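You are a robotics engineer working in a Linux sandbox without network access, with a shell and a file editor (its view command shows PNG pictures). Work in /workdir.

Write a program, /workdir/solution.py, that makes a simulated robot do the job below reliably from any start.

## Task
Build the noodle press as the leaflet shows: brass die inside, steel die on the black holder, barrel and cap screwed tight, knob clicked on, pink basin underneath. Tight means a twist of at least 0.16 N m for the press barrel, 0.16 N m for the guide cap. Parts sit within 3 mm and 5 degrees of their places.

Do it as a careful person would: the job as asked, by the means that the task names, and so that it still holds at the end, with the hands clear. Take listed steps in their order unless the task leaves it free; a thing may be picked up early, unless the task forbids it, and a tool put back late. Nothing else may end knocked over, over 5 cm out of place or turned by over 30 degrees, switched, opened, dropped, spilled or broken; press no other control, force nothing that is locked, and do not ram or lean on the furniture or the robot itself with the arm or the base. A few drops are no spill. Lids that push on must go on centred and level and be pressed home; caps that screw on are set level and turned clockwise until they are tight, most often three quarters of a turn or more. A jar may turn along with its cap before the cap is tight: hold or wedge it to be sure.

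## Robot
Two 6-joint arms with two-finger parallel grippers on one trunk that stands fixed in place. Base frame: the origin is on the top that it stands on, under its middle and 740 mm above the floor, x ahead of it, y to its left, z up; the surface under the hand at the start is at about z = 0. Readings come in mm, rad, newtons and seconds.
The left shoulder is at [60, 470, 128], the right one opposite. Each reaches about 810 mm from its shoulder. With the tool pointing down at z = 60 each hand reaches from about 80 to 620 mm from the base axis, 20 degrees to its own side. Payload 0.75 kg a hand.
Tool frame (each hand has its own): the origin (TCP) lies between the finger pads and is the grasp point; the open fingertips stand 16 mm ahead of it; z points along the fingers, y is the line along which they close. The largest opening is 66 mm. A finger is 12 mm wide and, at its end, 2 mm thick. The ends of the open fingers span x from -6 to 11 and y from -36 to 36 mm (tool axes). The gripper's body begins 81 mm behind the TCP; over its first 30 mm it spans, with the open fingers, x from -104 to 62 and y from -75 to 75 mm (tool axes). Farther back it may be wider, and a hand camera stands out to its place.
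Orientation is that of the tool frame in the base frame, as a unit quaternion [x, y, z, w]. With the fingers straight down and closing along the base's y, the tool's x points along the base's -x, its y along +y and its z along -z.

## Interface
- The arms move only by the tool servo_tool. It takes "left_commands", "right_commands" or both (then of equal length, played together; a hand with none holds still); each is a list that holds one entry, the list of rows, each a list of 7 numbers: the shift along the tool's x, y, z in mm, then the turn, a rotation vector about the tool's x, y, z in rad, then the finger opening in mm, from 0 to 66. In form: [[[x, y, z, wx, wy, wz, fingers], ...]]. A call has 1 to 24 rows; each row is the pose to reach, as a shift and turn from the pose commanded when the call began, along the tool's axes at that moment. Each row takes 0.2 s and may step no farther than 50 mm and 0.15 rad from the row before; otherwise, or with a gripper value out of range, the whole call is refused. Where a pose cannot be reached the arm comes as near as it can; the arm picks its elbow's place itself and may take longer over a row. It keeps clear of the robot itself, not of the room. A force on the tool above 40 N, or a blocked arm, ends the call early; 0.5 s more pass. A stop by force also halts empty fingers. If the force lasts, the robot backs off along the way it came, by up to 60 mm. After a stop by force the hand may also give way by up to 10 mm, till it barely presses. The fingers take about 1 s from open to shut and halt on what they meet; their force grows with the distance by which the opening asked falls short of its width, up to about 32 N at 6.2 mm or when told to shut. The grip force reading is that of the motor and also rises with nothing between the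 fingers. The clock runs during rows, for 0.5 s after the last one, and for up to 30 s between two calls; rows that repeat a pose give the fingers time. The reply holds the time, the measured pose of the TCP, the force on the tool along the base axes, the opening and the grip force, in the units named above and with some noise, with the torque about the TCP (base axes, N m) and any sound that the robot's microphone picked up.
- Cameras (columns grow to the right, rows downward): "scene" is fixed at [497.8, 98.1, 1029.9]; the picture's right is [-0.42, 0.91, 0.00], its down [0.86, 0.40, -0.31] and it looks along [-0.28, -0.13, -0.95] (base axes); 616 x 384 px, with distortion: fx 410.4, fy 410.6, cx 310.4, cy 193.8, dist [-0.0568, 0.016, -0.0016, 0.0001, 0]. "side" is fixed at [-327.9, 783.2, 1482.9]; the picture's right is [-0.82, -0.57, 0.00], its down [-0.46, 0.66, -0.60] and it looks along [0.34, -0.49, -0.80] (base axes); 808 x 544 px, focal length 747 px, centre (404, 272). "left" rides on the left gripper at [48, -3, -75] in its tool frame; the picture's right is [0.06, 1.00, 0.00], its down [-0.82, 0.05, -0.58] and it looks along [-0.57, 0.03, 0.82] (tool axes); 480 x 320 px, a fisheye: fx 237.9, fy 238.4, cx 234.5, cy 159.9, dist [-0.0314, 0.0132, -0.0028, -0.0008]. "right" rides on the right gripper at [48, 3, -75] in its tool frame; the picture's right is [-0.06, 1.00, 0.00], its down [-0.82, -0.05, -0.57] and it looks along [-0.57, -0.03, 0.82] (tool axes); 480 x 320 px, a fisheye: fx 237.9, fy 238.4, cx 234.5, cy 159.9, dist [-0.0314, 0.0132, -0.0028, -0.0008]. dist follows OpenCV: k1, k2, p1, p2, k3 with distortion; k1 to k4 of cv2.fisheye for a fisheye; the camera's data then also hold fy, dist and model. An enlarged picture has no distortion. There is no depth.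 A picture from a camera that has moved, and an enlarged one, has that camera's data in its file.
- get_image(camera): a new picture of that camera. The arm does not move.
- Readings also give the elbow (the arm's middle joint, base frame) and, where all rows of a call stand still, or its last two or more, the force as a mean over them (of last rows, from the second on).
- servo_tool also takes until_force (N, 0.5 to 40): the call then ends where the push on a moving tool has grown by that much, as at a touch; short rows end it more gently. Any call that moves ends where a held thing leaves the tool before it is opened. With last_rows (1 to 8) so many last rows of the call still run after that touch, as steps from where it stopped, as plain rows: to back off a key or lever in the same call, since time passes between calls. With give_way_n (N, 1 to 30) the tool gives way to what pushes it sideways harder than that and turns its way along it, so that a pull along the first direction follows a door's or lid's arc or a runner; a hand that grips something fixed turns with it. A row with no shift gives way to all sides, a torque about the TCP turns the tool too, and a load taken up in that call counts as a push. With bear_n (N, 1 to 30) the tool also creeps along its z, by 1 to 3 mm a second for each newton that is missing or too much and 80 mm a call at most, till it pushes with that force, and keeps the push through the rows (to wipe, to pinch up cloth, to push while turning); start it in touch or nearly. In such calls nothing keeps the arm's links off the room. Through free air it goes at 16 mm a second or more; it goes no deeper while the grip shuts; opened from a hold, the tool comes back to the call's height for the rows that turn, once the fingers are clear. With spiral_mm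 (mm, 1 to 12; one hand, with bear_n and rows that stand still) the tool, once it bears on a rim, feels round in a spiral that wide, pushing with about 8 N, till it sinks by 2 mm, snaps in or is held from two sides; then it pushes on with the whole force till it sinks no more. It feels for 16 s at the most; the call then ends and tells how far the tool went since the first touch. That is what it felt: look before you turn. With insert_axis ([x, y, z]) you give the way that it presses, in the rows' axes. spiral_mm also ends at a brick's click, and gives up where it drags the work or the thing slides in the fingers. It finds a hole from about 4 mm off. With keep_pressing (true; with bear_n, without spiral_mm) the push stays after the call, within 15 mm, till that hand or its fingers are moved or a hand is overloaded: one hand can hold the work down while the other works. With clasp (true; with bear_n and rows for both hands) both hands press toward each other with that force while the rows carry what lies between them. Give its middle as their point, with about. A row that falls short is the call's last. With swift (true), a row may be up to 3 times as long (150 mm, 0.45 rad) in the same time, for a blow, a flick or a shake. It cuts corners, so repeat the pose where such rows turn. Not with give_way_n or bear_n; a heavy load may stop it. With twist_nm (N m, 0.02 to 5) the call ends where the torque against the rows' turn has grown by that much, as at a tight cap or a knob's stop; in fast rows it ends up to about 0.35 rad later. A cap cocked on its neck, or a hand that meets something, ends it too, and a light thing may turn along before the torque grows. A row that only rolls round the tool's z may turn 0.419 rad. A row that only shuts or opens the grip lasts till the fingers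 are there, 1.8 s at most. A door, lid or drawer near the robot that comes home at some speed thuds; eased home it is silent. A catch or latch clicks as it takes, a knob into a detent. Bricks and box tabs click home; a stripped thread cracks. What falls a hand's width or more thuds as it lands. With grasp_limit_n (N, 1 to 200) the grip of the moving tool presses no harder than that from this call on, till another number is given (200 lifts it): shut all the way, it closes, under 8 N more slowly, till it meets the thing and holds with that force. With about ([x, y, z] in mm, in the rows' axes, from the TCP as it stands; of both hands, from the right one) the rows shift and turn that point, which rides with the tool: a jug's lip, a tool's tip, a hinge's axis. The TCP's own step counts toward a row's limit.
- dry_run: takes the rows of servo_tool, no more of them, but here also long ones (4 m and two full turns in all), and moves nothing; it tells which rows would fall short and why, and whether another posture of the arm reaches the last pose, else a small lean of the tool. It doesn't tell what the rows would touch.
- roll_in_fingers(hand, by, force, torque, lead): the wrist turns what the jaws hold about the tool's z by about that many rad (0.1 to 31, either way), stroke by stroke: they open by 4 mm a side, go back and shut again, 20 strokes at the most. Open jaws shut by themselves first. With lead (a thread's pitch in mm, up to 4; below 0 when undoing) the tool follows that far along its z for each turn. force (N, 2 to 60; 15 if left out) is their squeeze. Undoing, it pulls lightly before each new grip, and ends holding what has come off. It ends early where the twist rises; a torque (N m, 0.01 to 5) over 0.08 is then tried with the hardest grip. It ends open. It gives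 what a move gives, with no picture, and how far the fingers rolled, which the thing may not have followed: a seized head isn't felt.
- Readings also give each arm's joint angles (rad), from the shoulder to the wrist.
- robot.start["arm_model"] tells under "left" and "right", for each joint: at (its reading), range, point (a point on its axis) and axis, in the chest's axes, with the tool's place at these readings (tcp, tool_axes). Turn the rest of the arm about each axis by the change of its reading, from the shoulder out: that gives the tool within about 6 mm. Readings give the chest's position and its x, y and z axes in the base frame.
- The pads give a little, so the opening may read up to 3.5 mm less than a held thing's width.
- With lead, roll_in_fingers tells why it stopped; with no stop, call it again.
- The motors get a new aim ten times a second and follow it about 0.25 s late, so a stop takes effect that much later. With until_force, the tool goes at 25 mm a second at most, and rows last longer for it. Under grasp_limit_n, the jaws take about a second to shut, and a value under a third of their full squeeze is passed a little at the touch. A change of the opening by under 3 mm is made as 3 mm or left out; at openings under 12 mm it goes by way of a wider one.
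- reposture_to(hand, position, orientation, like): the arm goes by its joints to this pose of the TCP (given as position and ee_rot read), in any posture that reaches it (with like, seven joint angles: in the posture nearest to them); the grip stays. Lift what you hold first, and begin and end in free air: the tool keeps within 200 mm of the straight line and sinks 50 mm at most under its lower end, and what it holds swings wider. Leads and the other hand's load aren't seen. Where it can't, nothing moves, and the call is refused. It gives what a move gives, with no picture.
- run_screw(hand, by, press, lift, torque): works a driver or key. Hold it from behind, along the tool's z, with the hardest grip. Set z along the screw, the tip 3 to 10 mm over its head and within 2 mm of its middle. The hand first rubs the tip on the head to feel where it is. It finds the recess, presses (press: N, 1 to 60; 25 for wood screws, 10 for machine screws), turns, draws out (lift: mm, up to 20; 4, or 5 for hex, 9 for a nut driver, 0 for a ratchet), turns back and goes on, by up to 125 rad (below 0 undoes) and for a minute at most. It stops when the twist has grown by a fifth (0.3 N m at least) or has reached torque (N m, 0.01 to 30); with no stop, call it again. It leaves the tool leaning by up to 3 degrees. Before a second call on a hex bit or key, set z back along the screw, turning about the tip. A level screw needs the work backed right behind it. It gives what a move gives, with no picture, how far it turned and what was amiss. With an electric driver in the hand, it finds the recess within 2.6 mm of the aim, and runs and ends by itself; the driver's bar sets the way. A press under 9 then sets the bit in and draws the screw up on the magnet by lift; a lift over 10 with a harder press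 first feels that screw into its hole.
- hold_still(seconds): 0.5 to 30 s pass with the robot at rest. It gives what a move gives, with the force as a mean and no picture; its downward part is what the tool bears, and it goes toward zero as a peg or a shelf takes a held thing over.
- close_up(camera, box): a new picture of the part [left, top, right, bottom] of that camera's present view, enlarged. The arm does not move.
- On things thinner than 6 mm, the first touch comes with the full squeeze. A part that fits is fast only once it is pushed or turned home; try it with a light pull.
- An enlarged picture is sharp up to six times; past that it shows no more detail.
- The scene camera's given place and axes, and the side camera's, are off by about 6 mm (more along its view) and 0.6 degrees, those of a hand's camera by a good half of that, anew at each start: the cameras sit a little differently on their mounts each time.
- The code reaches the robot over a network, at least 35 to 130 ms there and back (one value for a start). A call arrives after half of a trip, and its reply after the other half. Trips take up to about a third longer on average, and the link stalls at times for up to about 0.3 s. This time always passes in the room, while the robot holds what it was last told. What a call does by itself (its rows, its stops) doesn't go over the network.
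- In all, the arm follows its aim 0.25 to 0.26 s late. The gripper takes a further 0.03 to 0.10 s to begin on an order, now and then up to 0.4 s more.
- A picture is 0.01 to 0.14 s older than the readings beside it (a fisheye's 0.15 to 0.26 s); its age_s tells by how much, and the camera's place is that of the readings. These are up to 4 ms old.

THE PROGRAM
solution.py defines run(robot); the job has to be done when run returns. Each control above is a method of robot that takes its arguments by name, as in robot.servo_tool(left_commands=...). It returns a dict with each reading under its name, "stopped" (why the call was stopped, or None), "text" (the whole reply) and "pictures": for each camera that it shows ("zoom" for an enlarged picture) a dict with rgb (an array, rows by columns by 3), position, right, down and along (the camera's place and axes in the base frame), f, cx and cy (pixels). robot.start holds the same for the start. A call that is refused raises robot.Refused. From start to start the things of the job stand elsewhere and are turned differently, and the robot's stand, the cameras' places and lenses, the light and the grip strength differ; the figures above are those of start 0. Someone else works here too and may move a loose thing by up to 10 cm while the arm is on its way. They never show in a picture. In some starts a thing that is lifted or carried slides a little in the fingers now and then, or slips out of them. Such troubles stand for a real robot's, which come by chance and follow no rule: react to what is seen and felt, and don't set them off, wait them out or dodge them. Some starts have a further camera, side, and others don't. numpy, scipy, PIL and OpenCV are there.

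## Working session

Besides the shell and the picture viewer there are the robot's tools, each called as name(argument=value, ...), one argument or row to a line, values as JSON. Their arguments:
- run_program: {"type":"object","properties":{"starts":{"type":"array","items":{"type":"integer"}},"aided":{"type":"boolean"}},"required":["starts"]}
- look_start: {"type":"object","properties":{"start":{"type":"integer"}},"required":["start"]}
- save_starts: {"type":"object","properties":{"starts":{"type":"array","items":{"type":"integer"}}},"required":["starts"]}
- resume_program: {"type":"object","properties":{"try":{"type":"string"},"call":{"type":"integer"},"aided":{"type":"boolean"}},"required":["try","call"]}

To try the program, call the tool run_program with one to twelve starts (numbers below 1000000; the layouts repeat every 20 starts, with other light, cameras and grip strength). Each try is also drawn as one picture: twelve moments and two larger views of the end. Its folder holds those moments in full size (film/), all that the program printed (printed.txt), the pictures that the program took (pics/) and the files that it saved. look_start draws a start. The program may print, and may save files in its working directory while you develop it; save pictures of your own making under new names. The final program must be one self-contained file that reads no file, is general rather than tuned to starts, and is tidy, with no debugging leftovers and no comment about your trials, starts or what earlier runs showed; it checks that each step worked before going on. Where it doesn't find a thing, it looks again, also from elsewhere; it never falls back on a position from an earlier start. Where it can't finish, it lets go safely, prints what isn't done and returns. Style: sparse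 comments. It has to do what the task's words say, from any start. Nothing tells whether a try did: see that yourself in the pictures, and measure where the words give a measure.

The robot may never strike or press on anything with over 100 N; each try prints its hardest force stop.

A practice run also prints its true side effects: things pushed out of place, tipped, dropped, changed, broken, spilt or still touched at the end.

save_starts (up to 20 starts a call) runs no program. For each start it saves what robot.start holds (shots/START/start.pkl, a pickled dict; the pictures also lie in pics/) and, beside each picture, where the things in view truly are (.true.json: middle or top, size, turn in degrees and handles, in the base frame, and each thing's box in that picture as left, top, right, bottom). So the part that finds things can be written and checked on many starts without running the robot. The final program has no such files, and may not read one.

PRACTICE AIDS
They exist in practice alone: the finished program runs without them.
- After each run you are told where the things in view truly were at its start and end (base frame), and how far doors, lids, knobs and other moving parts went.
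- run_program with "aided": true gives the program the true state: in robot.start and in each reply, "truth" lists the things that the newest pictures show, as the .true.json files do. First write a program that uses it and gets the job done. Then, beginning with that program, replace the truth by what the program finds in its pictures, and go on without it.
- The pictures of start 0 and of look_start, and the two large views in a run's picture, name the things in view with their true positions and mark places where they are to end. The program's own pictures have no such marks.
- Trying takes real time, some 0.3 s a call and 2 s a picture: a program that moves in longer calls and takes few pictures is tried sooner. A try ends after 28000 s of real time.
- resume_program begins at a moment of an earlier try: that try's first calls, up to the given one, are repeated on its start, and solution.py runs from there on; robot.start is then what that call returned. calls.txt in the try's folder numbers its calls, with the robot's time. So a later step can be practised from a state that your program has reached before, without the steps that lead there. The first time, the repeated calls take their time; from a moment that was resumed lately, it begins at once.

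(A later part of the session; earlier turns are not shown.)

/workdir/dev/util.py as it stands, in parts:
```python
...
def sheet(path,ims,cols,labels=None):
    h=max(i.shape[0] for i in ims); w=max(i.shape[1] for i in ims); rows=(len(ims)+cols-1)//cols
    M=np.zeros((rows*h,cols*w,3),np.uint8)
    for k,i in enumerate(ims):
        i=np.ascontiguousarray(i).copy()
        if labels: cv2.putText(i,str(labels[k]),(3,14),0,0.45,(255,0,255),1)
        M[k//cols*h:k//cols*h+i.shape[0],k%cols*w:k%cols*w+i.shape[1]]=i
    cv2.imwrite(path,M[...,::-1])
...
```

```bash
cd /workdir && cat src/a_geom.py src/b_view.py dev/build.sh dev/util.py dev/prof.py
```

```text
"""Builds the rice noodle press: basin, two dies, barrel, plunger, cap and knob. Units: mm, rad, N."""
import cv2
import numpy as np
from scipy.ndimage import gaussian_filter1d
from scipy.spatial.transform import Rotation

X, Y, Z = np.eye(3)
DEG = np.pi / 180


class Trouble(Exception):
    """A step did not go as planned."""


# ---------------------------------------------------------------- geometry

def unit(v):
    return v / (np.linalg.norm(v, axis=-1, keepdims=True) + 1e-12)


def rot(v):
    return cv2.Rodrigues(np.asarray(v, float))[0]


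def rotvec(R):
    return Rotation.from_matrix(R[:3, :3]).as_rotvec()


def frame(p=(0, 0, 0), R=np.eye(3)):
    T = np.eye(4)
    T[:3, :3], T[:3, 3] = R, p
    return T


def inv(T):
    return frame(-T[:3, :3].T @ T[:3, 3], T[:3, :3].T)


def carry(T, P):
    return np.asarray(P, float) @ T[:3, :3].T + T[:3, 3]


def shifted(T, d):
    return frame(d) @ T


def turned(T, w, about):
    R = rot(w)
    return frame(about - R @ about, R) @ T


def swing(a, b):
    """The shortest rotation vector from direction a to direction b."""
    n = np.cross(a, b)
    return unit(n) * np.arctan2(np.linalg.norm(n), np.dot(a, b))


def tilt(T):
    return np.arccos(np.clip(T[2, 2], -1, 1))


def wrap(a):
    return (a + np.pi) % (2 * np.pi) - np.pi


def heading(a):
    return np.array([np.cos(a), np.sin(a), 0])


# Solids are functions that give the signed distance of points.

def cylinder(T, r, z0, z1, r1=None):
    Ti, r1 = inv(T), r if r1 is None else r1

    def distance(P):
        Q = carry(Ti, P)
        k = np.clip((Q[..., 2] - z0) / (z1 - z0), 0, 1)
        a = np.hypot(Q[..., 0], Q[..., 1]) - (r + k * (r1 - r))
        b = np.maximum(z0 - Q[..., 2], Q[..., 2] - z1)
        return np.hypot(np.maximum(a, 0), np.maximum(b, 0)) + np.minimum(np.maximum(a, b), 0)
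    return distance


def box(T, low, high):
    Ti, low, high = inv(T), np.array(low), np.array(high)

    def distance(P):
        Q = carry(Ti, P)
        d = np.maximum(low - Q, Q - high)
        return np.linalg.norm(np.maximum(d, 0), axis=-1) + np.minimum(d.max(-1), 0)
    return distance


def convex(T, faces):
    """Faces are pairs of a point and an outward normal."""
    Ti = inv(T)
    N = unit(np.array([n for _, n in faces], float))
    D = (N * np.array([p for p, _ in faces])).sum(1)
    return lambda P: (carry(Ti, P) @ N.T - D).max(-1)


def distance(solids, P):
    d = np.full(np.shape(P)[:-1], 1e3)
    for solid in solids:
        d = np.minimum(d, solid(P))
    return d


def hidden(solids, P, eye, margin):
    way = eye - P
    length = np.linalg.norm(way, axis=1, keepdims=True)
    steps = np.minimum(1.5 + 400 * np.linspace(0, 1, 70) ** 1.6, length - 15)
    return distance(solids, P[:, None] + unit(way)[:, None] * steps[..., None]).min(1) < margin


# ---------------------------------------------------------------- pictures

def camera_frame(pic):
    return frame(pic["position"], Rotation.from_matrix(np.array([pic["right"], pic["down"], pic["along"]]).T).as_matrix())


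class View:
    """A picture with its camera's pose; a hand's picture also has the tool's pose and the fingers."""

    def __init__(self, pic, T=None, tool=None, fingers=()):
        self.pic, self.rgb, self.tool, self.fingers = pic, pic["rgb"], tool, list(fingers)
        self.T = camera_frame(pic) if T is None else T
        self.size = np.array(self.rgb.shape[1::-1])
        log = np.log(self.rgb.astype(np.float32) + 12)
        self.tones = np.dstack([log.mean(2), log[..., 0] - log[..., 1], log[..., 1] - log[..., 2]])

    @property
    def eye(self):
        return self.T[:3, 3]

    def project(self, P):
        pic = self.pic
        x, y, z = np.moveaxis(carry(inv(self.T), P), -1, 0)
        if pic.get("model") == "fisheye":
            r = np.hypot(x, y) + 1e-9
            t = np.minimum(np.arctan2(r, z), 1.6)
            k = t * np.polyval([*pic["dist"][::-1], 1], t * t) / r
            x, y = x * k, y * k
        else:
            x, y = np.clip(x / np.maximum(z, 1), -9, 9), np.clip(y / np.maximum(z, 1), -9, 9)
            if pic.get("model") == "radial":
                k1, k2, p1, p2, k3 = pic["dist"]
                r2 = np.minimum(x * x + y * y, 2)
                k = np.polyval([k3, k2, k1, 1], r2)
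                x, y = (x * k + 2 * p1 * x * y + p2 * (r2 + 2 * x * x),
                        y * k + 2 * p2 * x * y + p1 * (r2 + 2 * y * y))
        return np.stack([pic["f"] * x + pic["cx"], pic.get("fy", pic["f"]) * y + pic["cy"]], -1)

    def inside(self, uv, border=3):
        ok = ((uv >= border) & (uv <= self.size - 1 - border)).all(-1)
        if self.pic.get("model") == "fisheye":
            ok &= np.hypot(*np.moveaxis(uv - self.size / 2, -1, 0)) < 0.485 * self.size[0] - border
        return ok

    def scale(self, P):
        """Pixels per mm at a point."""
        across = unit(np.cross(P - self.eye, self.T[:3, 1]))
        return float(np.linalg.norm(self.project(P + across) - self.project(P)))

    def sample(self, uv, image=None):
        uv = uv.astype(np.float32)
        image = self.tones if image is None else image
        return cv2.remap(image, uv[..., 0], uv[..., 1], cv2.INTER_LINEAR, borderMode=cv2.BORDER_REPLICATE)


# An edge model is an array of rows: point, tangent, outward direction, and the weights of the three
# tones (bright, red, warm) that are higher inside. With no weights any contrast counts.
ANY = np.zeros(3)
BRIGHT, RED, WARM = np.eye(3)


def edge_rows(P, tangent, out, tone):
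    return np.hstack([P, *(np.broadcast_to(a, P.shape) for a in (tangent, out, tone))])


def ring(centre, r, tone=ANY, n=60):
    a = (np.arange(n) + 0.5) * 2 * np.pi / n
    out = np.stack([np.cos(a), np.sin(a), 0 * a], 1)
    return edge_rows(np.asarray(centre) + r * out, np.cross(Z, out), out, tone)


def line(a, b, out, tone=ANY, step=6):
    a, b = np.array(a, float), np.array(b, float)
    n = max(1, int(np.linalg.norm(b - a) / step))
    return edge_rows(a + (np.arange(n)[:, None] + 0.5) / n * (b - a), unit(b - a), np.array(out, float), tone)


def facing(E, eye):
    return ((eye - E[:, :3]) * E[:, 6:9]).sum(1) > 0


def lathe(profile, eye, creases=(), tone=ANY, centre=(0, 0, 0), step=2.2):
    """The outline of a convex turned shape, (r, z) from top to bottom, and the listed creases."""
    eye = eye - centre
    profile = np.array(profile, float)
    d = np.diff(profile, axis=0)
    normals = np.vstack([[0, 1], unit(np.stack([-d[:, 1], d[:, 0]], 1)), [0, -1]])
    n = int(np.clip(2 * np.pi * profile[:, 0].max() / step, 16, 110))
    parts = []
    for i, (r, z) in enumerate(profile):
        E = ring((0, 0, z), r, tone, n)
        sight = eye - E[:, :3]
        sight = np.stack([(sight * E[:, 6:9]).sum(1), sight[:, 2]], 1)
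        above, below = sight @ normals[i] > 0, sight @ normals[i + 1] > 0
        mean = normals[i] + normals[i + 1]
        E[:, 6:9] = E[:, 6:9] * mean[0] + Z * mean[1]
        E[above & below, 9:] = 0
        parts.append(E[(above != below) | (above & below & (i in creases))])
    far, bearing = np.hypot(*eye[:2]) + 1e-6, np.arctan2(eye[1], eye[0])
    for (r0, z0), (r1, z1), (nr, nz) in zip(profile, profile[1:], normals[1:]):
        c = (r0 - nz / max(nr, 1e-6) * (eye[2] - z0)) / far
        if abs(c) < 1 and np.hypot(r1 - r0, z1 - z0) > step:
            for side in (1, -1):
                u = heading(bearing + side * np.arccos(c))
                parts.append(line(u * r0 + Z * z0, u * r1 + Z * z1, u * nr + Z * nz, tone, step))
    E = np.vstack(parts)
    E[:, :3] += centre
    return E


def image_edges(view, E, T):
    P = carry(T, E[:, :3])
    uv = view.project(P)
    along = unit(view.project(P + 0.2 * E[:, 3:6] @ T[:3, :3].T) - uv)
    normal = along[:, ::-1] * [1, -1]
    outward = ((view.project(P + 0.2 * E[:, 6:9] @ T[:3, :3].T) - uv) * normal).sum(1)
    return P, uv, along, normal * np.where(outward < 0, -1, 1)[:, None]


def contrast(drop, tone):
    signed = np.abs(tone).sum(-1) > 0
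    return np.where(signed, (drop * tone).sum(-1), np.linalg.norm(drop, axis=-1))


def seek_edges(view, E, T, reach):
    """For each model point: how far along its normal the picture's edge lies, and whether there is one."""
    P, uv, along, normal = image_edges(view, E, T)
    s = np.arange(-reach - 3, reach + 3.01, 0.5)
    grid = uv[:, None] + s[:, None] * normal[:, None]
    tones = sum(view.sample(grid + k * along[:, None]) for k in (-2, -1, 0, 1, 2)) / 5
    score = contrast(-2 * gaussian_filter1d(tones, 1.8, axis=1, order=1), E[:, None, 9:])
    a, b, c = score[:, :-2], score[:, 1:-1], score[:, 2:]
    s = s[1:-1]
    peak = (b >= a) & (b > c) & (b > 0.014) & (np.abs(s) <= reach)
    best = (np.sqrt(b * peak) * np.exp(-(s / reach) ** 2)).argmax(1)
    k = np.arange(len(E)), best
    offset = s[best] + 0.25 * (a[k] - c[k]) / np.minimum(a[k] - 2 * b[k] + c[k], -1e-9)
    return P, uv, normal, np.where(peak[k], offset, 0), peak[k] * np.clip(b[k] / 0.05, 0, 1)


def visible_edges(view, model, T, others):
    eye = carry(inv(T), view.eye)
    E = model.edges(eye)
    P = carry(T, E[:, :3])
    keep = view.inside(view.project(P))
    keep[keep] = ~hidden(model.solids(T), P[keep], view.eye, -0.7)
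    keep[keep] = ~hidden([*others, *view.fingers], P[keep], view.eye, 0.8)
    return E[keep]


def slide(view, model, T, others, reach):
    """Shifts a model across the line of sight, by up to reach mm, to where its edges match best."""
    E = visible_edges(view, model, T, others)
    if len(E) < 12:
        return T, 0.0
    P, uv, _, normal = image_edges(view, E, T)
    middle = P.mean(0)
    pixels = reach * view.scale(middle)
    step = max(1.0, pixels / 16)
    soft = cv2.GaussianBlur(view.tones, (0, 0), 0.8 * step)
    a = np.arange(-pixels, pixels + 0.01, step)
    shifts = np.stack(np.meshgrid(a, a), -1).reshape(-1, 2)
    at = uv + shifts[:, None]
    drop = view.sample(at - step * normal, soft) - view.sample(at + step * normal, soft)
    score = (np.tanh(contrast(drop, E[:, 9:]) / 0.2) * view.inside(at)).mean(1)
    best = (score - 0.03 * (shifts ** 2).sum(1) / pixels ** 2).argmax()
    sight = unit(middle - view.eye)
    across = unit(np.cross(view.T[:3, 1], sight))
    plane = np.array([across, np.cross(sight, across)])
    J = view.project(middle + plane) - view.project(middle)
    return shifted(T, np.linalg.solve(J.T, shifts[best]) @ plane), float(score[best])


def fit(views, model, T, spread, reaches, others=(), axes=np.eye(3), prior=None):
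    """Fits a model's edges to pictures. spread (mm, rad, along axes) tells how far it may lie from
    the prior. Returns the pose and the share of the edges that match."""
    prior = T if prior is None else prior
    spread = np.array(spread, float)
    share = 0.0
    for reach in reaches:
        pivot = carry(T, model.middle)
        rows, gaps, weights = [], [], []
        for view in views:
            E = visible_edges(view, model, T, others)
            if len(E) < 4:
                continue
            scale = view.scale(carry(T, E[:, :3].mean(0)))
            pixels = max(2.0, reach * scale)
            P, uv, normal, offset, found = seek_edges(view, E, T, pixels)
            G = np.stack([((view.project(P + 0.1 * e) - uv) * normal).sum(1) * 10 for e in np.eye(3)], 1)
            rows.append(np.hstack([G @ axes, np.cross(P - pivot, G) @ axes]))
            gaps.append(offset)
            weights.append(np.stack([found, np.full(len(E), max(0.5, pixels / 5)), np.full(len(E), max(0.9, 0.3 * scale))], 1))
        if sum(map(len, gaps)) < 20:
            return T, 0.0
        J, gap, (found, soft, near) = np.vstack(rows), np.concatenate(gaps), np.vstack(weights).T
        off = np.r_[(pivot - carry(prior, model.middle)) @ axes, rotvec(T @ inv(prior)) @ axes]
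        x = np.zeros(6)
        for widen in (3, 2, 1.4, 1, 1, 1):
            w = 0.25 * found / soft ** 2 / (1 + ((gap - J @ x) / (soft * widen)) ** 2) ** 2
            x = np.linalg.solve((J.T * w) @ J + np.diag(spread ** -2.0), (J.T * w) @ gap - off / spread ** 2)
        T = shifted(turned(T, axes @ x[3:], pivot), axes @ x[:3])
        share = float(((found > 0) & (np.abs(gap - J @ x) < near)).mean())
    return T, share


#!/bin/sh
# build.sh [extra dev files]: concatenates src into solution.py
cd /workdir; cat src/*.py > dev/core.py; cat src/*.py "$@" > solution.py
import sys,glob,pickle,json; sys.path.insert(0,'/workdir/dev')
from core import *
np.set_printoptions(suppress=True,linewidth=200,precision=2)
def overlay(view,model,T,others=(),k=1,crop=None,flip=False,size=None):
    E=visible_edges(view,model,T,others); im=view.rgb
    if crop:
        c=view.project(carry(T,model.middle)); h=crop*view.scale(carry(T,model.middle)); k=size/(2*h); o=c-h
        im=cv2.warpAffine(im,np.array([[k,0,-o[0]*k],[0,k,-o[1]*k]]),(size,size),flags=cv2.INTER_CUBIC)
    else: o=np.zeros(2)-.5+.5/k; im=cv2.resize(im,None,fx=k,fy=k,interpolation=cv2.INTER_CUBIC)
    im=np.ascontiguousarray(im)
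    if len(E):
        sc=view.scale(carry(T,model.middle))
        P,uv,n,off,f=seek_edges(view,E,T,max(2,.8*sc))
        for u,g,ok in zip(uv,off,f):
            cv2.circle(im,tuple(int(round(x*8)) for x in (u-o)*k),8,(0,255,0) if ok and abs(g)<max(.9,.3*sc) else (0,80,255),-1,cv2.LINE_AA,3)
    return im[::-1,::-1] if flip else im
def sheet(path,ims,cols,labels=None):
    h=max(i.shape[0] for i in ims); w=max(i.shape[1] for i in ims); rows=(len(ims)+cols-1)//cols
    M=np.zeros((rows*h,cols*w,3),np.uint8)
    for k,i in enumerate(ims):
        i=np.ascontiguousarray(i).copy()
        if labels: cv2.putText(i,str(labels[k]),(3,14),0,0.45,(255,0,255),1)
        M[k//cols*h:k//cols*h+i.shape[0],k%cols*w:k%cols*w+i.shape[1]]=i
    cv2.imwrite(path,M[...,::-1])
def loadpic(path):
    d=json.load(open(path+'.json')); d={k:(np.array(v) if isinstance(v,list) else v) for k,v in d.items()}
    d['rgb']=cv2.imread(path+'.png')[...,::-1].copy(); return d
from util import *
T,log=pickle.load(open('runs/009_start19/log.pkl','rb'))
# side silhouettes rectified on the plane through the axis
ims=[]
for name,i,h in (("fine die",7,30),("coarse die",11,30),("guide cap",15,36),("wooden knob",19,32)):
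    ims.append(log[i][2]['rgb'][::-1,::-1])
    ims.append(log[i-2][2]['rgb'][::-1,::-1])
ims=[i[90:430,60:400] if k%2 else i[120:460,130:470] for k,i in enumerate(ims)]
sheet('v/a.png',[cv2.resize(i,None,fx=1.2,fy=1.2,interpolation=cv2.INTER_CUBIC) for i in ims],4)
print([ (round(l[2]['f']),l[2]['position']) for l in log[5::2]])
```

View /workdir/start0/pics/000_scene.png

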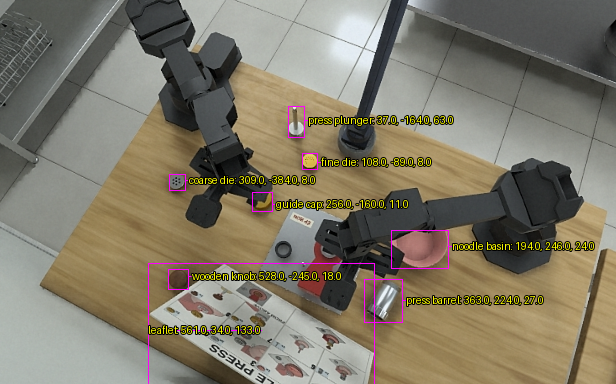

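View /workdir/start0/pics/000_side.png

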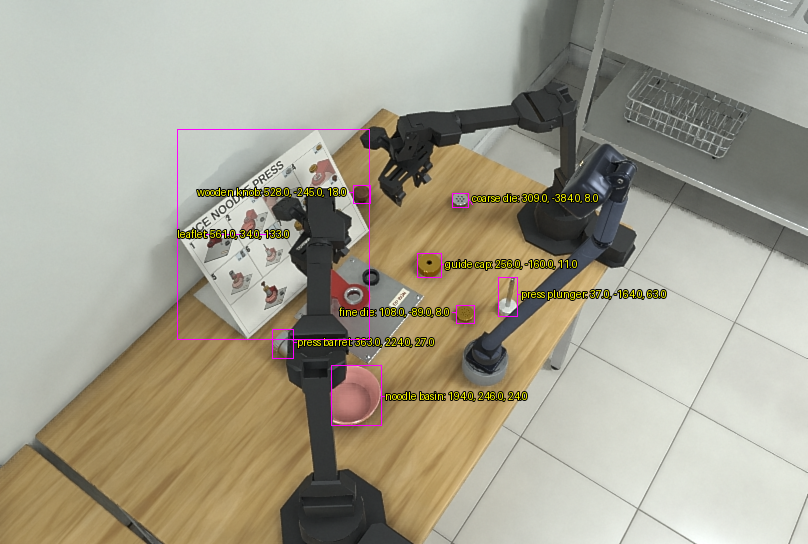

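```bash
cd /workdir && python3 dev/prof.py && cat dev/stand.py dev/kin.py dev/lib0.py dev/e4.py dev/e5.py dev/h2.py dev/g1.py
```

```text
[(986, array([ 371.3, -265.1,  248.2])), (704, array([ 296.1, -316.3,  108.4])), (982, array([ 250.3, -315.9,  247.5])), (708, array([ 177.3, -371.8,  106.2])), (812, array([ 270.7, -225.1,  247.7])), (584, array([ 209.6, -294.6,  107.5])), (795, array([ 298.2, -400.4,  248.7])), (577, array([ 209.3, -424.8,  105.3])), (314, array([ 463.3, -360.1,  246.5])), (434, array([ 324.6, -398.4,  187. ])), (494, array([419. , 305.6, 247. ])), (525, array([287. , 362.8, 108.2])), (273, array([194.9, 220.9, 247.3])), (312, array([123.8, 346. , 184.8]))]
import sys,glob; sys.path.insert(0,'dev')
from vis0 import *
from g1 import ortho
D=dict(x0=-100,x1=120,y0=-140,y1=85,zp=4,lx0=-65,lx1=-45,ly0=-130,ly1=-70,Rd=36.8,zd=84,zb=75,Rn=21,zn=93,Rb=14.5,hx=35,hy=-108,Rh=20.8,zh=18,Ri=15.5,ax=105.5,aw=33.7,aw0=22,ak=82)
LUM,RED,WARM=np.eye(3)
def model(d,c):
    E=[]
    def add(name,e,w,m=None): E.append((name,*e,np.tile(w,(len(e[0]),1)),np.ones(len(e[0]),bool) if m is None else m))
    def rect(name,x0,x1,y0,y1,z,w,n,sil=False):
        for a,b,o in (((x0,y0),(x0,y1),(-1,0,0)),((x1,y0),(x1,y1),(1,0,0)),((x0,y0),(x1,y0),(0,-1,0)),((x0,y1),(x1,y1),(0,1,0))):
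            e=line((*a,z),(*b,z),o,n); add(name,e,w,((c-e[0])@np.array(o)<0) if sil else None)
    rect('plate',d['x0'],d['x1'],d['y0'],d['y1'],d['zp'],-RED-WARM,24,True)
    rect('label',d['lx0'],d['lx1'],d['ly0'],d['ly1'],d['zp'],LUM,8)
    def far(e): return ((c-e[0])*e[2]).sum(1)<0
    e=ring((0,0,d['zd']),d['Rd']); add('disc',e,RED,far(e)&(e[0][:,0]<24))
    e=ring((0,0,d['zb']),d['Rd']); add('discb',e,RED,~far(e)&(e[0][:,0]<24))
    e=ring((0,0,d['zn']),d['Rn']); add('neck',e,-RED,far(e))
    e=ring((0,0,d['zd']),d['Rb']); add('bore',e,RED,far(e))
    e=ring((d['hx'],d['hy'],d['zh']),d['Rh']); add('hold',e,-LUM,far(e))
    e=ring((d['hx'],d['hy'],d['zp']),d['Rh']); add('holdb',e,-LUM,~far(e))
    e=line((d['ax'],-d['aw'],d['zd']),(d['ax'],d['aw'],d['zd']),(1,0,0),12); add('back',e,RED,far(e))
    for s in (1,-1):
        e=line((d['ak'],s*d['aw'],d['zd']),(30,s*d['aw0'],d['zd']),(-.2,s,0),12); add('arm',e,RED,far(e))
        e=line((d['ak'],s*d['aw'],d['zd']),(d['ax'],s*d['aw'],d['zd']),(0,s,0),5); add('arm2',e,RED,far(e))
    names=np.concatenate([[e[0]]*len(e[1]) for e in E])
    P,T,O,W,M=[np.concatenate([e[k] for e in E]) for k in range(1,6)]
    for z in (d['zd'],d['zb'],40,20):
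        Q=P+(c-P)*((z-P[:,2])/(c[2]-P[:,2]))[:,None]; low=P[:,2]<30
        hid=(Q[:,0]>(0 if z>50 else 75))&(Q[:,0]<d['ax']+3)&(np.abs(Q[:,1])<d['aw']+3)
        if z>50: hid|=np.hypot(Q[:,0],Q[:,1])<d['Rd']+3
        M&=~(hid&low)
    Q=P+(c-P)*((d['zn']-P[:,2])/(c[2]-P[:,2]))[:,None]; M&=~((np.hypot(Q[:,0],Q[:,1])<d['Rn']+2)&(P[:,2]<d['zn']-1))
    return P,T,O,W,M,names
def xf(x,P): return P@Rot.from_rotvec(x[3:]).as_matrix().T+x[:3]
def cam_in(x,pic): return Rot.from_rotvec(x[3:]).as_matrix().T@(pic['position']-x[:3])
def match(pic,x,d,reach):
    P,T,O,W,M,names=model(d,cam_in(x,pic)); R=Rot.from_rotvec(x[3:]).as_matrix()
    q,n,ok,b=search(pic,xf(x,P),T@R.T,O@R.T,W,reach); return P,q,n,ok&M,names,M
def fit(pic,x,d,reaches,prior=1):
    x0=x.copy()
    for reach in reaches:
        P,q,n,ok,_,M=match(pic,x,d,reach)
        f=lambda x:np.r_[((project(pic,xf(x,P[ok]))-q[ok])*n[ok]).sum(1),(x-x0)*[.02,.02,.05,5,5,5]*prior]
        r=least_squares(f,x,loss='cauchy',f_scale=max(.4,reach/6),x_scale=[1,1,1,.01,.01,.01],max_nfev=15); x=r.x
    return x,(np.abs(r.fun[:-6])<1).sum()/M.sum(),np.median(np.abs(r.fun[:-6]))
def draw(pic,x,d,k=1):
    P,q,n,ok,_,M=match(pic,x,d,3); im=cv2.resize(pic['rgb'],None,fx=k,fy=k,interpolation=cv2.INTER_CUBIC)
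    for u,o in zip(project(pic,xf(x,P[M])),ok[M]): cv2.circle(im,tuple(int(v) for v in (u+.5)*k),1,(0,255,0) if o else (0,0,255),-1)
    return im
def guess(pic,c,half=160):
    im=ortho(pic,c,half,84,1).astype(np.float32)
    red=((im[...,0]>1.8*im[...,1])&(im[...,0]>1.8*im[...,2])).astype(np.float32)
    y,x=np.mgrid[-45:46,-45:46]; r=np.hypot(x,y); k=((r>24)&(r<36))*1.0-(r<20)-((r>39)&(r<45)&(y>-20))
    sc=cv2.filter2D(red,-1,k.astype(np.float32)); i,j=np.unravel_index(sc.argmax(),sc.shape)
    return np.array([c[0]+half-i,c[1]+half-j,0,0,0,0.])
if __name__=="__main__":
    pics=[]
    for s in range(20,40):
        T,log=pickle.load(open(glob.glob(f'runs/00[78]_start{s}/log.pkl')[0],'rb'))
        if s!=21: pics.append((log[1][2],[T['leaflet']['centre'][0]-260,20]))
    for s in (0,2,4,8):
        N,am,T,log=pickle.load(open(f'runs/006_start{s}/log.pkl','rb'))
        pics+=[(l[2],N) for l in log[:4]]
    X=[fit(p,guess(p,c),D,[14,10,6],30)[0] for p,c in pics]
    keys=[k for k in D if k not in('ak',)]
    for it,reach in enumerate((8,6,4,3,3)):
        Ms=[match(p,x,D,reach) for (p,_),x in zip(pics,X)]
        def f(v):
            d=dict(D,**dict(zip(keys,v[:len(keys)]))); out=[]; P=model(d,np.array([0,0,999.]))[0]
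            for i,((p,_),m) in enumerate(zip(pics,Ms)):
                x=v[len(keys)+6*i:][:6]; ok=m[3]
                out.append(((project(p,xf(x,P[ok]))-m[1][ok])*m[2][ok]).sum(1)); out.append(np.r_[x[2]/8,x[3:]/.008]*.3)
            out.append([(d['zp']-4)*10])
            return np.concatenate(out)
        v=np.r_[[D[k] for k in keys],np.ravel(X)]
        import scipy.sparse as sp
        sizes=[m[3].sum()+4 for m in Ms]; S=sp.lil_matrix((sum(sizes)+1,len(v)),dtype=int); S[:,:len(keys)]=1; a=0
        for i,n in enumerate(sizes): S[a:a+n,len(keys)+6*i:len(keys)+6*i+6]=1; a+=n
        for k in range(6):
            r0=f(v); J=np.zeros((len(r0),len(v)))
            for j in range(len(keys)): e=v.copy(); e[j]+=1e-3; J[:,j]=(f(e)-r0)/1e-3
            for j in range(6):
                e=v.copy(); e[len(keys)+j::6]+=1e-5; col=(f(e)-r0)/1e-5; a=0
                for i,n in enumerate(sizes): J[a:a+n,len(keys)+6*i+j]=col[a:a+n]; a+=n
            w=1/(1+(r0/max(.5,reach/6))**2); v=v-np.linalg.solve((J.T*w)@J+1e-6*np.eye(len(v)),(J.T*w)@r0)
        D.update(zip(keys,v[:len(keys)])); X=list(v[len(keys):].reshape(-1,6))
        print(np.median(np.abs(r0)),{k:round(float(x),2) for k,x in D.items()})
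    print(np.round(np.degrees(np.array(X)[:,3:]).std(0),2),np.round(np.degrees(np.array(X)[:,3:]).mean(0),2),np.round(np.array(X)[:,2],1))
    pickle.dump(D,open('dev/standD.pkl','wb'))
    cv2.imwrite('v/a.png',np.vstack([np.hstack([cv2.resize(draw(pics[i][0],X[i],D),(700,450)) for i in ij]) for ij in ((0,20),(22,30))])[...,::-1])
from lib0 import *
def fk(s,q):
    A=Rz(q[0])@Ry(q[1]); F=A@Ry(q[2]); R=F@Rz(q[3])@Ry(q[4])@Rz(q[5])
    return np.array([60,-470*s,128])+A@[59.55,0,300]+F[:,2]*300+R[:,2]*199.7,R
def ik(s,p,R):
    w=p-R[:,2]*199.7-[60,-470*s,128]; az=np.arctan2(w[1],w[0]); r=np.hypot(w[0],w[1]); d=np.linalg.norm(w); a=np.hypot(59.55,300); o=np.arctan2(59.55,300)
    e=np.arccos((d*d-a*a-9e4)/(600*a)); sh=np.arctan2(r,w[2])-np.arctan2(300*np.sin(e),a+300*np.cos(e))-o
    M=(Rz(az)@Ry(sh+e+o)).T@R
    return np.array([az,sh,e+o,np.arctan2(M[1,2],M[0,2]),np.arccos(M[2,2]),np.arctan2(M[2,1],-M[2,0])])
import numpy as np, cv2, pickle
from scipy.spatial.transform import Rotation as Rot
DOWN = np.array([[-1.,0,0],[0,1,0],[0,0,-1]])
def Rz(a): return Rot.from_rotvec([0,0,a]).as_matrix()
def Ry(a): return Rot.from_rotvec([0,a,0]).as_matrix()
def Rx(a): return Rot.from_rotvec([a,0,0]).as_matrix()
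class Arm:
    def __init__(s, robot, side):
        s.robot, s.side = robot, side
        s.read(robot.start)
        s.cp, s.cR = s.p.copy(), s.R.copy(); s.g = 66
    def read(s, r):
        s.r = r
        s.p = np.array(r[s.side+"_position"]); s.R = Rot.from_quat(r[s.side+"_ee_rot"]).as_matrix()
        s.q = np.array(r[s.side+"_joint angles"]); s.f=np.array(r[s.side+"_wrist_force"]); s.w=r[s.side+"_gripper_width"]
    def move(s, p=None, R=None, g=None, step=40, astep=0.13, hold=0, **kw):
        p = s.cp if p is None else np.array(p, float); R = s.cR if R is None else R
        g = s.g if g is None else g
        while True:
            d = s.cR.T@(p-s.cp); w = Rot.from_matrix(s.cR.T@R).as_rotvec()
            n = max(1, int(np.ceil(max(np.linalg.norm(d)/step, np.linalg.norm(w)/astep))))
            m = min(n, 24-hold)
            rows = [[*(d*(i+1)/n), *(w*(i+1)/n), g] for i in range(m)]
            if m==n: rows += [rows[-1]]*hold
            r = s.robot.servo_tool(**{s.side+"_commands":[[[float(x) for x in row] for row in rows]]}, **kw)
            s.read(r); s.g = g
            s.cp = s.cp + s.cR@(d*m/n); s.cR = s.cR@Rot.from_rotvec(w*m/n).as_matrix()
            if r["stopped"]:
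                print("STOP", r["stopped"]); s.cp, s.cR = s.p.copy(), s.R.copy()
                return r
            if m==n: return r
def campt(pic, P):
    P=np.atleast_2d(P)-pic["position"]
    c=np.stack([P@pic["right"],P@pic["down"],P@pic["along"]],-1)
    x,y=c[:,0]/c[:,2],c[:,1]/c[:,2]; m=pic.get("model")
    if m=="fisheye":
        r=np.hypot(c[:,0],c[:,1])+1e-9; t=np.arctan2(r,c[:,2]); k=pic["dist"]
        td=t*(1+k[0]*t**2+k[1]*t**4+k[2]*t**6+k[3]*t**8); x,y=c[:,0]/r*td,c[:,1]/r*td
    elif m=="radial":
        k1,k2,p1,p2,k3=pic["dist"]; r2=x*x+y*y; a=1+k1*r2+k2*r2**2+k3*r2**3
        x,y=x*a+2*p1*x*y+p2*(r2+2*x*x), y*a+p1*(r2+2*y*y)+2*p2*x*y
    return np.stack([pic["f"]*x+pic["cx"],pic.get("fy",pic["f"])*y+pic["cy"]],-1)
def zoom(robot, cam, pic, P, half):
    u,v=campt(pic,P)[0]; H,W=pic["rgb"].shape[:2]
    hw=half*W/H
    u=np.clip(u,hw,W-hw); v=np.clip(v,half,H-half)
    r=robot.close_up(camera=cam, box=[float(u-hw),float(v-half),float(u+hw),float(v+half)])
    return r["pictures"]["zoom"]
def run(robot):
    L=Arm(robot,"left"); R=Arm(robot,"right")
    T={t["name"]:t for t in robot.start["truth"]}
    log=[]
    def rd(A): 
        r=robot.hold_still(seconds=0.5); A.read(r); return {k:v for k,v in r.items() if k!="pictures"}
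    for A,sg in ((L,1),(R,-1)):
        A.move([A.p[0]-30,A.p[1]+sg*80,max(280,A.p[2])],DOWN)
        A.move([330,400*sg,280],DOWN)
    pic=robot.get_image(camera="scene")["pictures"]["scene"]
    # right camera looks at the left gripper and at the pole
    L.move([250,130,260],DOWN)
    Rr=Rz(np.pi/2)@Ry(-0.9)@DOWN
    R.move([250,-230,330],Rr)
    for yaw in (0,-np.pi/2,-np.pi):
        L.move([250,130,260],Rz(yaw/2)@DOWN); L.move([250,130,260],Rz(yaw)@DOWN)
        r=rd(R); p=robot.get_image(camera="right")["pictures"]["right"]
        log.append(("grip",r,zoom(robot,"right",p,[250,130,350],75)))
    L.move([250,130,260],Rz(-1.5)@DOWN); L.move([330,400,280],DOWN)
    R.move([300,-260,300],Rz(2.2)@Ry(-0.9)@DOWN)
    r=rd(R); log.append(("pole",r,robot.get_image(camera="right")["pictures"]["right"]))
    R.move([300,-300,280],Rz(1)@DOWN)
    for name,A,sg,h in (("fine die",R,-1,30),("coarse die",R,-1,30),("guide cap",R,-1,35),("wooden knob",R,-1,35),("press plunger",R,-1,60),("press barrel",L,1,50),("noodle basin",L,1,80)):
        c=np.array(T[name]["centre"]); az=np.arctan2(c[1]-470*sg,c[0]-60)
        u=np.array([np.cos(az),np.sin(az),0])
        for th,back,z in ((0.0,0,170),(0.6,60 if h<50 else 110,150 if h>50 else 70)):
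            A.move([A.cp[0],A.cp[1],200]); A.move(np.r_[(c-u*back)[:2],200],Rz(az)@Ry(-th)@DOWN)
            A.move(np.r_[(c-u*back)[:2],z])
            r=rd(A); p=robot.get_image(camera=A.side)["pictures"][A.side]
            log.append((name,r,p))
            log.append((name,r,zoom(robot,A.side,p,c,min(105,max(20,1.15*h*238/np.linalg.norm(p["position"]-c))))))
        A.move([A.cp[0],A.cp[1],200])
    pickle.dump((T,log),open("log.pkl","wb"))
def run(robot):
    R=Arm(robot,"right"); L=Arm(robot,"left")
    L.move([300,400,280],DOWN)
    log=[]
    az=1.1; u=np.array([np.cos(az),np.sin(az),0]); t=np.array([-u[1],u[0],0]); z=np.array([0,0,1.])
    def rec(tag): log.append((tag,R.cp.copy(),R.cR.copy(),R.p.copy(),R.R.copy(),R.q.copy(),R.f.copy(),R.r["t"]))
    for P,th in (([310,50,230],0.55),([250,-250,170],0.3)):
        R.move([300,-150,240]); R.move(P,Rz(az)@Ry(-th)@DOWN); rec("go")
        for i in range(4): R.read(robot.hold_still(seconds=0.5)); rec("wait")
        for nm,d in (("z",z),("u",u),("t",t)):
            for s in [-1]*8+[1]*12+[-1]*4:
                R.move(R.cp+d*s*1.5); rec(nm)
        for k in range(2):
            R.move(R.cp+[0,0,30]); R.move(R.cp-[0,0,30]); rec("down30")
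            for i in range(4): R.read(robot.hold_still(seconds=1)); rec("wait")
        R.read(robot.hold_still(seconds=10)); rec("wait10")
    pickle.dump(log,open("log.pkl","wb"))
import sys; sys.path.insert(0,'dev')
from stand import *
from lib0 import Rz,Ry
D=pickle.load(open('dev/standD.pkl','rb'))
np.set_printoptions(suppress=True,linewidth=200,precision=2)
import os
if not os.path.exists('dev/h2.pkl'):
    out={}
    for s in (0,2,4,8):
        N,am,T,log=pickle.load(open(f'runs/006_start{s}/log.pkl','rb'))
        S=fit(log[0][2],guess(log[0][2],N),D,[14,10,6,3],10)[0]; obs=[]
        for side,r,pic in log[4:]:
            x,q,m=fit(pic,guess(pic,N,80),D,[16,12,10,8,6,4,3,2],.3)
            if q>.6: obs.append((side,r,{k:v for k,v in pic.items() if k not in('rgb','chan')},x))
        out[s]=(S,obs)
    pickle.dump(out,open('dev/h2.pkl','wb'))
out=pickle.load(open('dev/h2.pkl','rb'))
def fk(side,q):
    s=1 if side=='right' else -1
    A=Rz(q[0])@Ry(q[1]); Sh=np.array([60,-470*s,128]); E=Sh+A@np.array([59.55,0,300.])
    F=A@Ry(q[2]); W=E+F@np.array([0,0,300.]); G=F@Rz(q[3]); R=G@Ry(q[4])@Rz(q[5])
    ax=[np.array([0,0,1.]),A[:,1],A[:,1],F[:,2],G[:,1],R[:,2]]; pt=[Sh,Sh,E,W,W,W]
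    return W+R[:,2]*199.7,R,np.array(ax),np.array(pt)
def Q(side,r):
    s=1 if side=='right' else -1; q=r[side+'_joint angles']; return np.array([s*q[0],q[1],q[3],s*q[4],q[5],s*q[6]])
for s,(S,obs) in out.items():
  for mode in ('off','off+sag','off+sag+base'):
    def f(v):
        res=[]
        for side,r,pic,x in obs:
            a=v[2:].reshape(2,-1)[int(side=='right')]; q=Q(side,r); p,R,ax,pt=fk(side,q)
            m=[(pt[1]*.5+pt[2]*.5,.8,1),(pt[2]*.5+pt[3]*.5,.7,2),(pt[3]*.6+p*.4,.8,4)]
            tau=np.array([sum(np.cross(c-pt[j],[0,0,-9.81*w])@ax[j]/1000 for c,w,k in m if k>=j) for j in range(6)])
            dq=a[:6]*.01+(tau*np.r_[0,a[12],a[13],a[14],a[14],0]*.002 if 'sag' in mode else 0)
            p2,R2,_,_=fk(side,q+dq)
            if 'base' in mode:
                B=Rot.from_rotvec(np.r_[a[15:17],0]*.01).as_matrix(); p2=pt[0]+B@(p2-pt[0])+a[17:20]; R2=B@R2
            C=np.array([pic['right'],pic['down'],pic['along']]).T
            Ct=R2@Rot.from_rotvec(a[6:9]*.01).as_matrix()@R.T@C; ct=p2+R2@(R.T@(pic['position']-p)+a[9:12])
            Rx_=Rot.from_rotvec(x[3:]).as_matrix().T; cm=Rx_@(pic['position']-x[:3])+np.r_[v[:2],0]; Cm=Rx_@C
            res.append(np.r_[ct-cm,np.degrees(Rot.from_matrix(Ct@Cm.T).as_rotvec())*3])
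        pr=np.tile(np.r_[[.1]*6,[.6]*3,[.1]*3,[.1]*3,[.3]*2,[.1]*3],2)
        return np.r_[np.ravel(res),v[2:]*pr,(v[:2]-S[:2])*.03]
    r=least_squares(f,np.r_[S[:2],np.zeros(40)],loss='soft_l1',f_scale=.5)
    e=r.fun[:6*len(obs)].reshape(-1,6); print(s,mode,len(obs),'rms',np.sqrt((e**2).mean(0)),'max',np.abs(e).max().round(2),r.x[:2]-S[:2]); print(r.x[2:].reshape(2,-1))
import sys; sys.path.insert(0,'dev')
from lib0 import *
def ortho(pic,c,half,z,s=4):
    n=int(2*half*s); a=(np.arange(n)+.5)/s-half
    X,Y=np.meshgrid(c[0]-a,c[1]-a,indexing='ij')
    uv=campt(pic,np.stack([X.ravel(),Y.ravel(),np.full(X.size,z)],-1)).astype(np.float32).reshape(n,n,2)
    return cv2.remap(pic['rgb'],uv[...,0],uv[...,1],cv2.INTER_CUBIC)
if __name__=="__main__":
    ims=[]
    for s in (4,8):
        N,am,T,log=pickle.load(open(f'runs/006_start{s}/log.pkl','rb'))
        print(N)
        ims+= [cv2.resize(log[i][2]['rgb'],(700,450)) for i in (0,3)]
    cv2.imwrite('v/a.png',np.vstack([np.hstack(ims[:2]),np.hstack(ims[2:])])[...,::-1])
```

View /workdir/v/a.png

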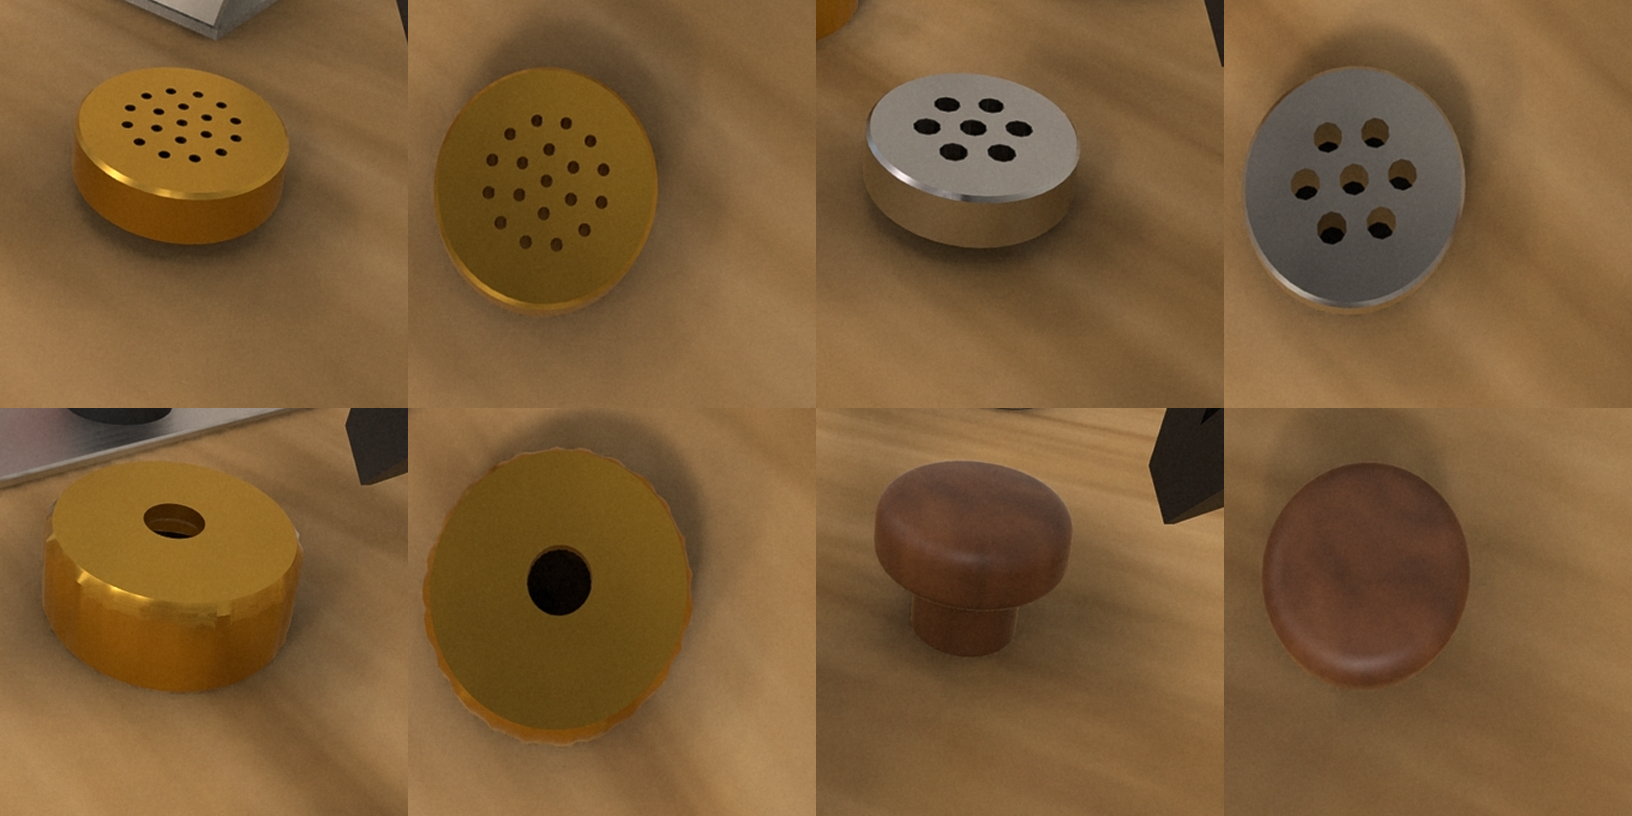

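```bash
cd /workdir && cat > dev/prof.py <<'E'
from util import *
T,log=pickle.load(open('runs/009_start19/log.pkl','rb'))
ims=[log[i][2]['rgb'][::-1,::-1] for i in (21,25,29,23,27,31)]
sheet('v/a.png',ims,3)
print(T)
E
python3 dev/prof.py; python3 -c "
import pickle;print(pickle.load(open('/workdir/dev/standD.pkl','rb')))"; cat dev/e2.py dev/e3.py; cat shots/0/pics/*left*.json | head -60; ls shots/0 shots/0/pics
```

```text
{'noodle basin': {'name': 'noodle basin', 'centre': [222.0, 179.0, 24.0], 'size': [140.0, 136.0, 47.0], 'yaw': 13.0, 'tilt': 0, 'foot_top_z': [0.0, 47.0]}, 'fine die': {'name': 'fine die', 'centre': [415.0, -243.0, 8.0], 'size': [42.0, 42.0, 15.0], 'yaw': -147.0, 'tilt': 0, 'foot_top_z': [0.0, 15.0]}, 'coarse die': {'name': 'coarse die', 'centre': [290.0, -287.0, 8.0], 'size': [42.0, 42.0, 15.0], 'yaw': 138.0, 'tilt': 0, 'foot_top_z': [0.0, 15.0]}, 'press plunger': {'name': 'press plunger', 'centre': [511.0, -353.0, 63.0], 'size': [42.0, 42.0, 125.0], 'yaw': 85.0, 'tilt': 0, 'foot_top_z': [0.0, 125.0]}, 'press barrel': {'name': 'press barrel', 'centre': [465.0, 286.0, 27.0], 'size': [56.0, 56.0, 85.0], 'yaw': -76.0, 'tilt': 93, 'foot_top_z': [-4.0, 57.0]}, 'guide cap': {'name': 'guide cap', 'centre': [304.0, -191.0, 11.0], 'size': [57.0, 57.0, 21.0], 'yaw': 124.0, 'tilt': 0, 'foot_top_z': [0.0, 21.0]}, 'wooden knob': {'name': 'wooden knob', 'centre': [346.0, -391.0, 18.0], 'size': [46.0, 46.0, 36.0], 'yaw': -2.0, 'tilt': 0, 'foot_top_z': [0.0, 36.0]}, 'leaflet': {'name': 'leaflet', 'centre': [561.0, -5.0, 133.0], 'size': [420.0, 193.0, 265.0], 'yaw': -89.0, 'tilt': 0, 'foot_top_z': [0.0, 265.0]}}
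{'x0': np.float64(-99.78251047837362), 'x1': np.float64(119.63233470330208), 'y0': np.float64(-139.49608515379256), 'y1': np.float64(84.76053783625026), 'zp': np.float64(3.9998954074036175), 'lx0': np.float64(-64.99998655688502), 'lx1': np.float64(-44.81168891182212), 'ly0': np.float64(-130.12216755367095), 'ly1': np.float64(-69.95455610478434), 'Rd': np.float64(36.63830693844844), 'zd': np.float64(84.01399662983326), 'zb': np.float64(75.69189551041896), 'Rn': np.float64(20.909802837606584), 'zn': np.float64(92.96340268273306), 'Rb': np.float64(14.5), 'hx': np.float64(35.01298283344505), 'hy': np.float64(-107.95186549762975), 'Rh': np.float64(20.69944264270947), 'zh': np.float64(18.127889297271214), 'Ri': np.float64(15.5), 'ax': np.float64(105.23790005431574), 'aw': np.float64(33.55684564894287), 'aw0': np.float64(21.97971766583496), 'ak': 82}
def run(robot):
    L=Arm(robot,"left"); R=Arm(robot,"right")
    T={t["name"]:t for t in robot.start["truth"]}
    log=[]
    lf=np.array(T["leaflet"]["centre"])
    L.move([L.p[0],L.p[1],300],DOWN); R.move([R.p[0],R.p[1],300],DOWN)
    L.move([300,430,300],DOWN); R.move([300,-450,300],DOWN)
    pic=robot.get_image(camera="scene")["pictures"]["scene"]
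    rgb=pic["rgb"].astype(float)
    xs,ys=np.meshgrid(np.arange(lf[0]-330,lf[0]-130,2),np.arange(-100,200,2))
    P=np.stack([xs.ravel(),ys.ravel(),np.full(xs.size,70)],-1)
    uv=np.round(campt(pic,P)).astype(int); c=rgb[np.clip(uv[:,1],0,383),np.clip(uv[:,0],0,615)]
    red=(c[:,0]>2.3*c[:,1])&(c[:,0]>2.3*c[:,2])
    N=P[red].mean(0); N[0]=np.percentile(P[red][:,0],1)+36; print("neck",N)
    for cam in ("scene","side"):
        pic=robot.start["pictures"][cam]
        k=pic["f"]/np.linalg.norm(pic["position"]-N)
        log.append((cam,None,zoom(robot,cam,pic,[N[0]-10,N[1]-30,30],150*k)))
        log.append((cam,None,zoom(robot,cam,pic,[N[0]+20,N[1]-25,45],75*k)))
    for A,sg in ((L,1),(R,-1)):
        poses=[([0,0,200],0,0),([0,0,130],0,0),([0,0,200],0,0),([0,0,280],0,0),([40,0,200],0,0),([-40,0,200],0,0),([0,0,200],0,0),([0,80*sg,200],0,0),([0,-60*sg,200],0,0),([0,0,200],0,0),
           ([0,0,200],-0.8*sg,0),([0,0,200],-1.57*sg,0),([0,0,200],-0.8*sg,0),([0,0,200],0,0),([0,0,200],0.6*sg,0),([0,0,200],0,0),([-20,40*sg,160],-0.9*sg,-0.5),([0,0,200],0,0)]
        for d,yaw,tilt in poses:
            A.move([N[0]+d[0],N[1]+d[1],d[2]],Rz(yaw)@Ry(tilt)@DOWN,hold=3)
            r=robot.hold_still(seconds=0.5); A.read(r)
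            pic=robot.get_image(camera=A.side)["pictures"][A.side]
            print(A.side,d,np.round(A.p-A.cp,1),np.round(np.degrees(Rot.from_matrix(A.R@A.cR.T).as_rotvec()),2),A.f)
            log.append((A.side,{k:v for k,v in r.items() if k!="pictures"},pic))
        A.move([300,sg*430,300],DOWN)
    pickle.dump((N,robot.start["arm_model"],T,log),open("log.pkl","wb"))
def run(robot):
    L=Arm(robot,"left"); R=Arm(robot,"right")
    T={t["name"]:t for t in robot.start["truth"]}
    log=[]
    lf=np.array(T["leaflet"]["centre"])
    for A,sg in ((L,1),(R,-1)):
        A.move([A.p[0]-30,A.p[1]+sg*80,max(280,A.p[2])],DOWN)
        A.move([300,470*sg,300],DOWN)
    pic=robot.get_image(camera="scene")["pictures"]["scene"]
    log.append(("scene",None,pic))
    k=pic["f"]/np.linalg.norm(pic["position"]-[250,0,0])
    for P in ([lf[0]-280,20,30],[250,-270,0],[250,270,0]):
        log.append(("scenez",None,zoom(robot,"scene",pic,P,(170 if P[2] else 260)*k)))
    for A,sg in ((L,1),(R,-1)):
        for p,yaw in (([300,470*sg,300],0),([330,300*sg,280],0),([170,280*sg,280],-1.57*sg),([280,200*sg,260],-1.0*sg)):
            A.move(p,Rz(yaw)@Ry(0.1)@DOWN,hold=3)
            pic=robot.get_image(camera=A.side)["pictures"][A.side]
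            log.append((A.side,{k:v for k,v in A.r.items() if k!="pictures"},pic))
        A.move([300,470*sg,300],DOWN)
    pickle.dump((T,log),open("log.pkl","wb"))
{"position": [285.8, 112.9, 323.0], "right": [-0.0539, 0.9983, 0.0189], "down": [0.825, 0.0339, 0.564], "along": [0.5624, 0.046, -0.8256], "f": 237.9, "cx": 234.5, "cy": 159.9, "fy": 238.4, "dist": [-0.0314, 0.0132, -0.0028, -0.0008], "model": "fisheye", "age_s": 0.232}{"time_s": 0.0, "things": [{"name": "noodle basin", "centre": [194.0, 246.0, 24.0], "size": [140.0, 136.0, 47.0], "yaw": -32.0, "tilt": 0, "foot_top_z": [0.0, 47.0], "box": [268, -102, 412, 24]}, {"name": "fine die", "centre": [108.0, -89.0, 8.0], "size": [42.0, 42.0, 15.0], "yaw": -36.0, "tilt": 0, "foot_top_z": [0.0, 15.0]}, {"name": "coarse die", "centre": [309.0, -384.0, 8.0], "size": [42.0, 42.0, 15.0], "yaw": 93.0, "tilt": 0, "foot_top_z": [0.0, 15.0]}, {"name": "press plunger", "centre": [37.0, -164.0, 63.0], "size": [42.0, 42.0, 125.0], "yaw": 88.0, "tilt": 0, "foot_top_z": [0.0, 125.0]}, {"name": "press barrel", "centre": [363.0, 224.0, 27.0], "size": [56.0, 56.0, 85.0], "yaw": 172.0, "tilt": 93, "foot_top_z": [-4.0, 57.0], "box": [268, 34, 331, 111]}, {"name": "guide cap", "centre": [256.0, -160.0, 11.0], "size": [57.0, 57.0, 21.0], "yaw": 75.0, "tilt": 0, "foot_top_z": [0.0, 21.0], "box": [7, -18, 65, 49]}, {"name": "wooden knob", "centre": [528.0, -245.0, 18.0], "size": [46.0, 46.0, 36.0], "yaw": 95.0, "tilt": 0, "foot_top_z": [0.0, 36.0]}, {"name": "leaflet", "centre": [561.0, 34.0, 133.0], "size": [420.0, 193.0, 265.0], "yaw": -95.0, "tilt": 0, "foot_top_z": [0.0, 265.0], "box": [27, 119, 326, 345]}]}shots/0:
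pics
start.pkl

shots/0/pics:
000_left.json
000_left.png
000_left.true.json
000_right.json
000_right.png
000_right.true.json
000_scene.json
000_scene.png
000_scene.true.json
000_side.json
000_side.png
000_side.true.json
```

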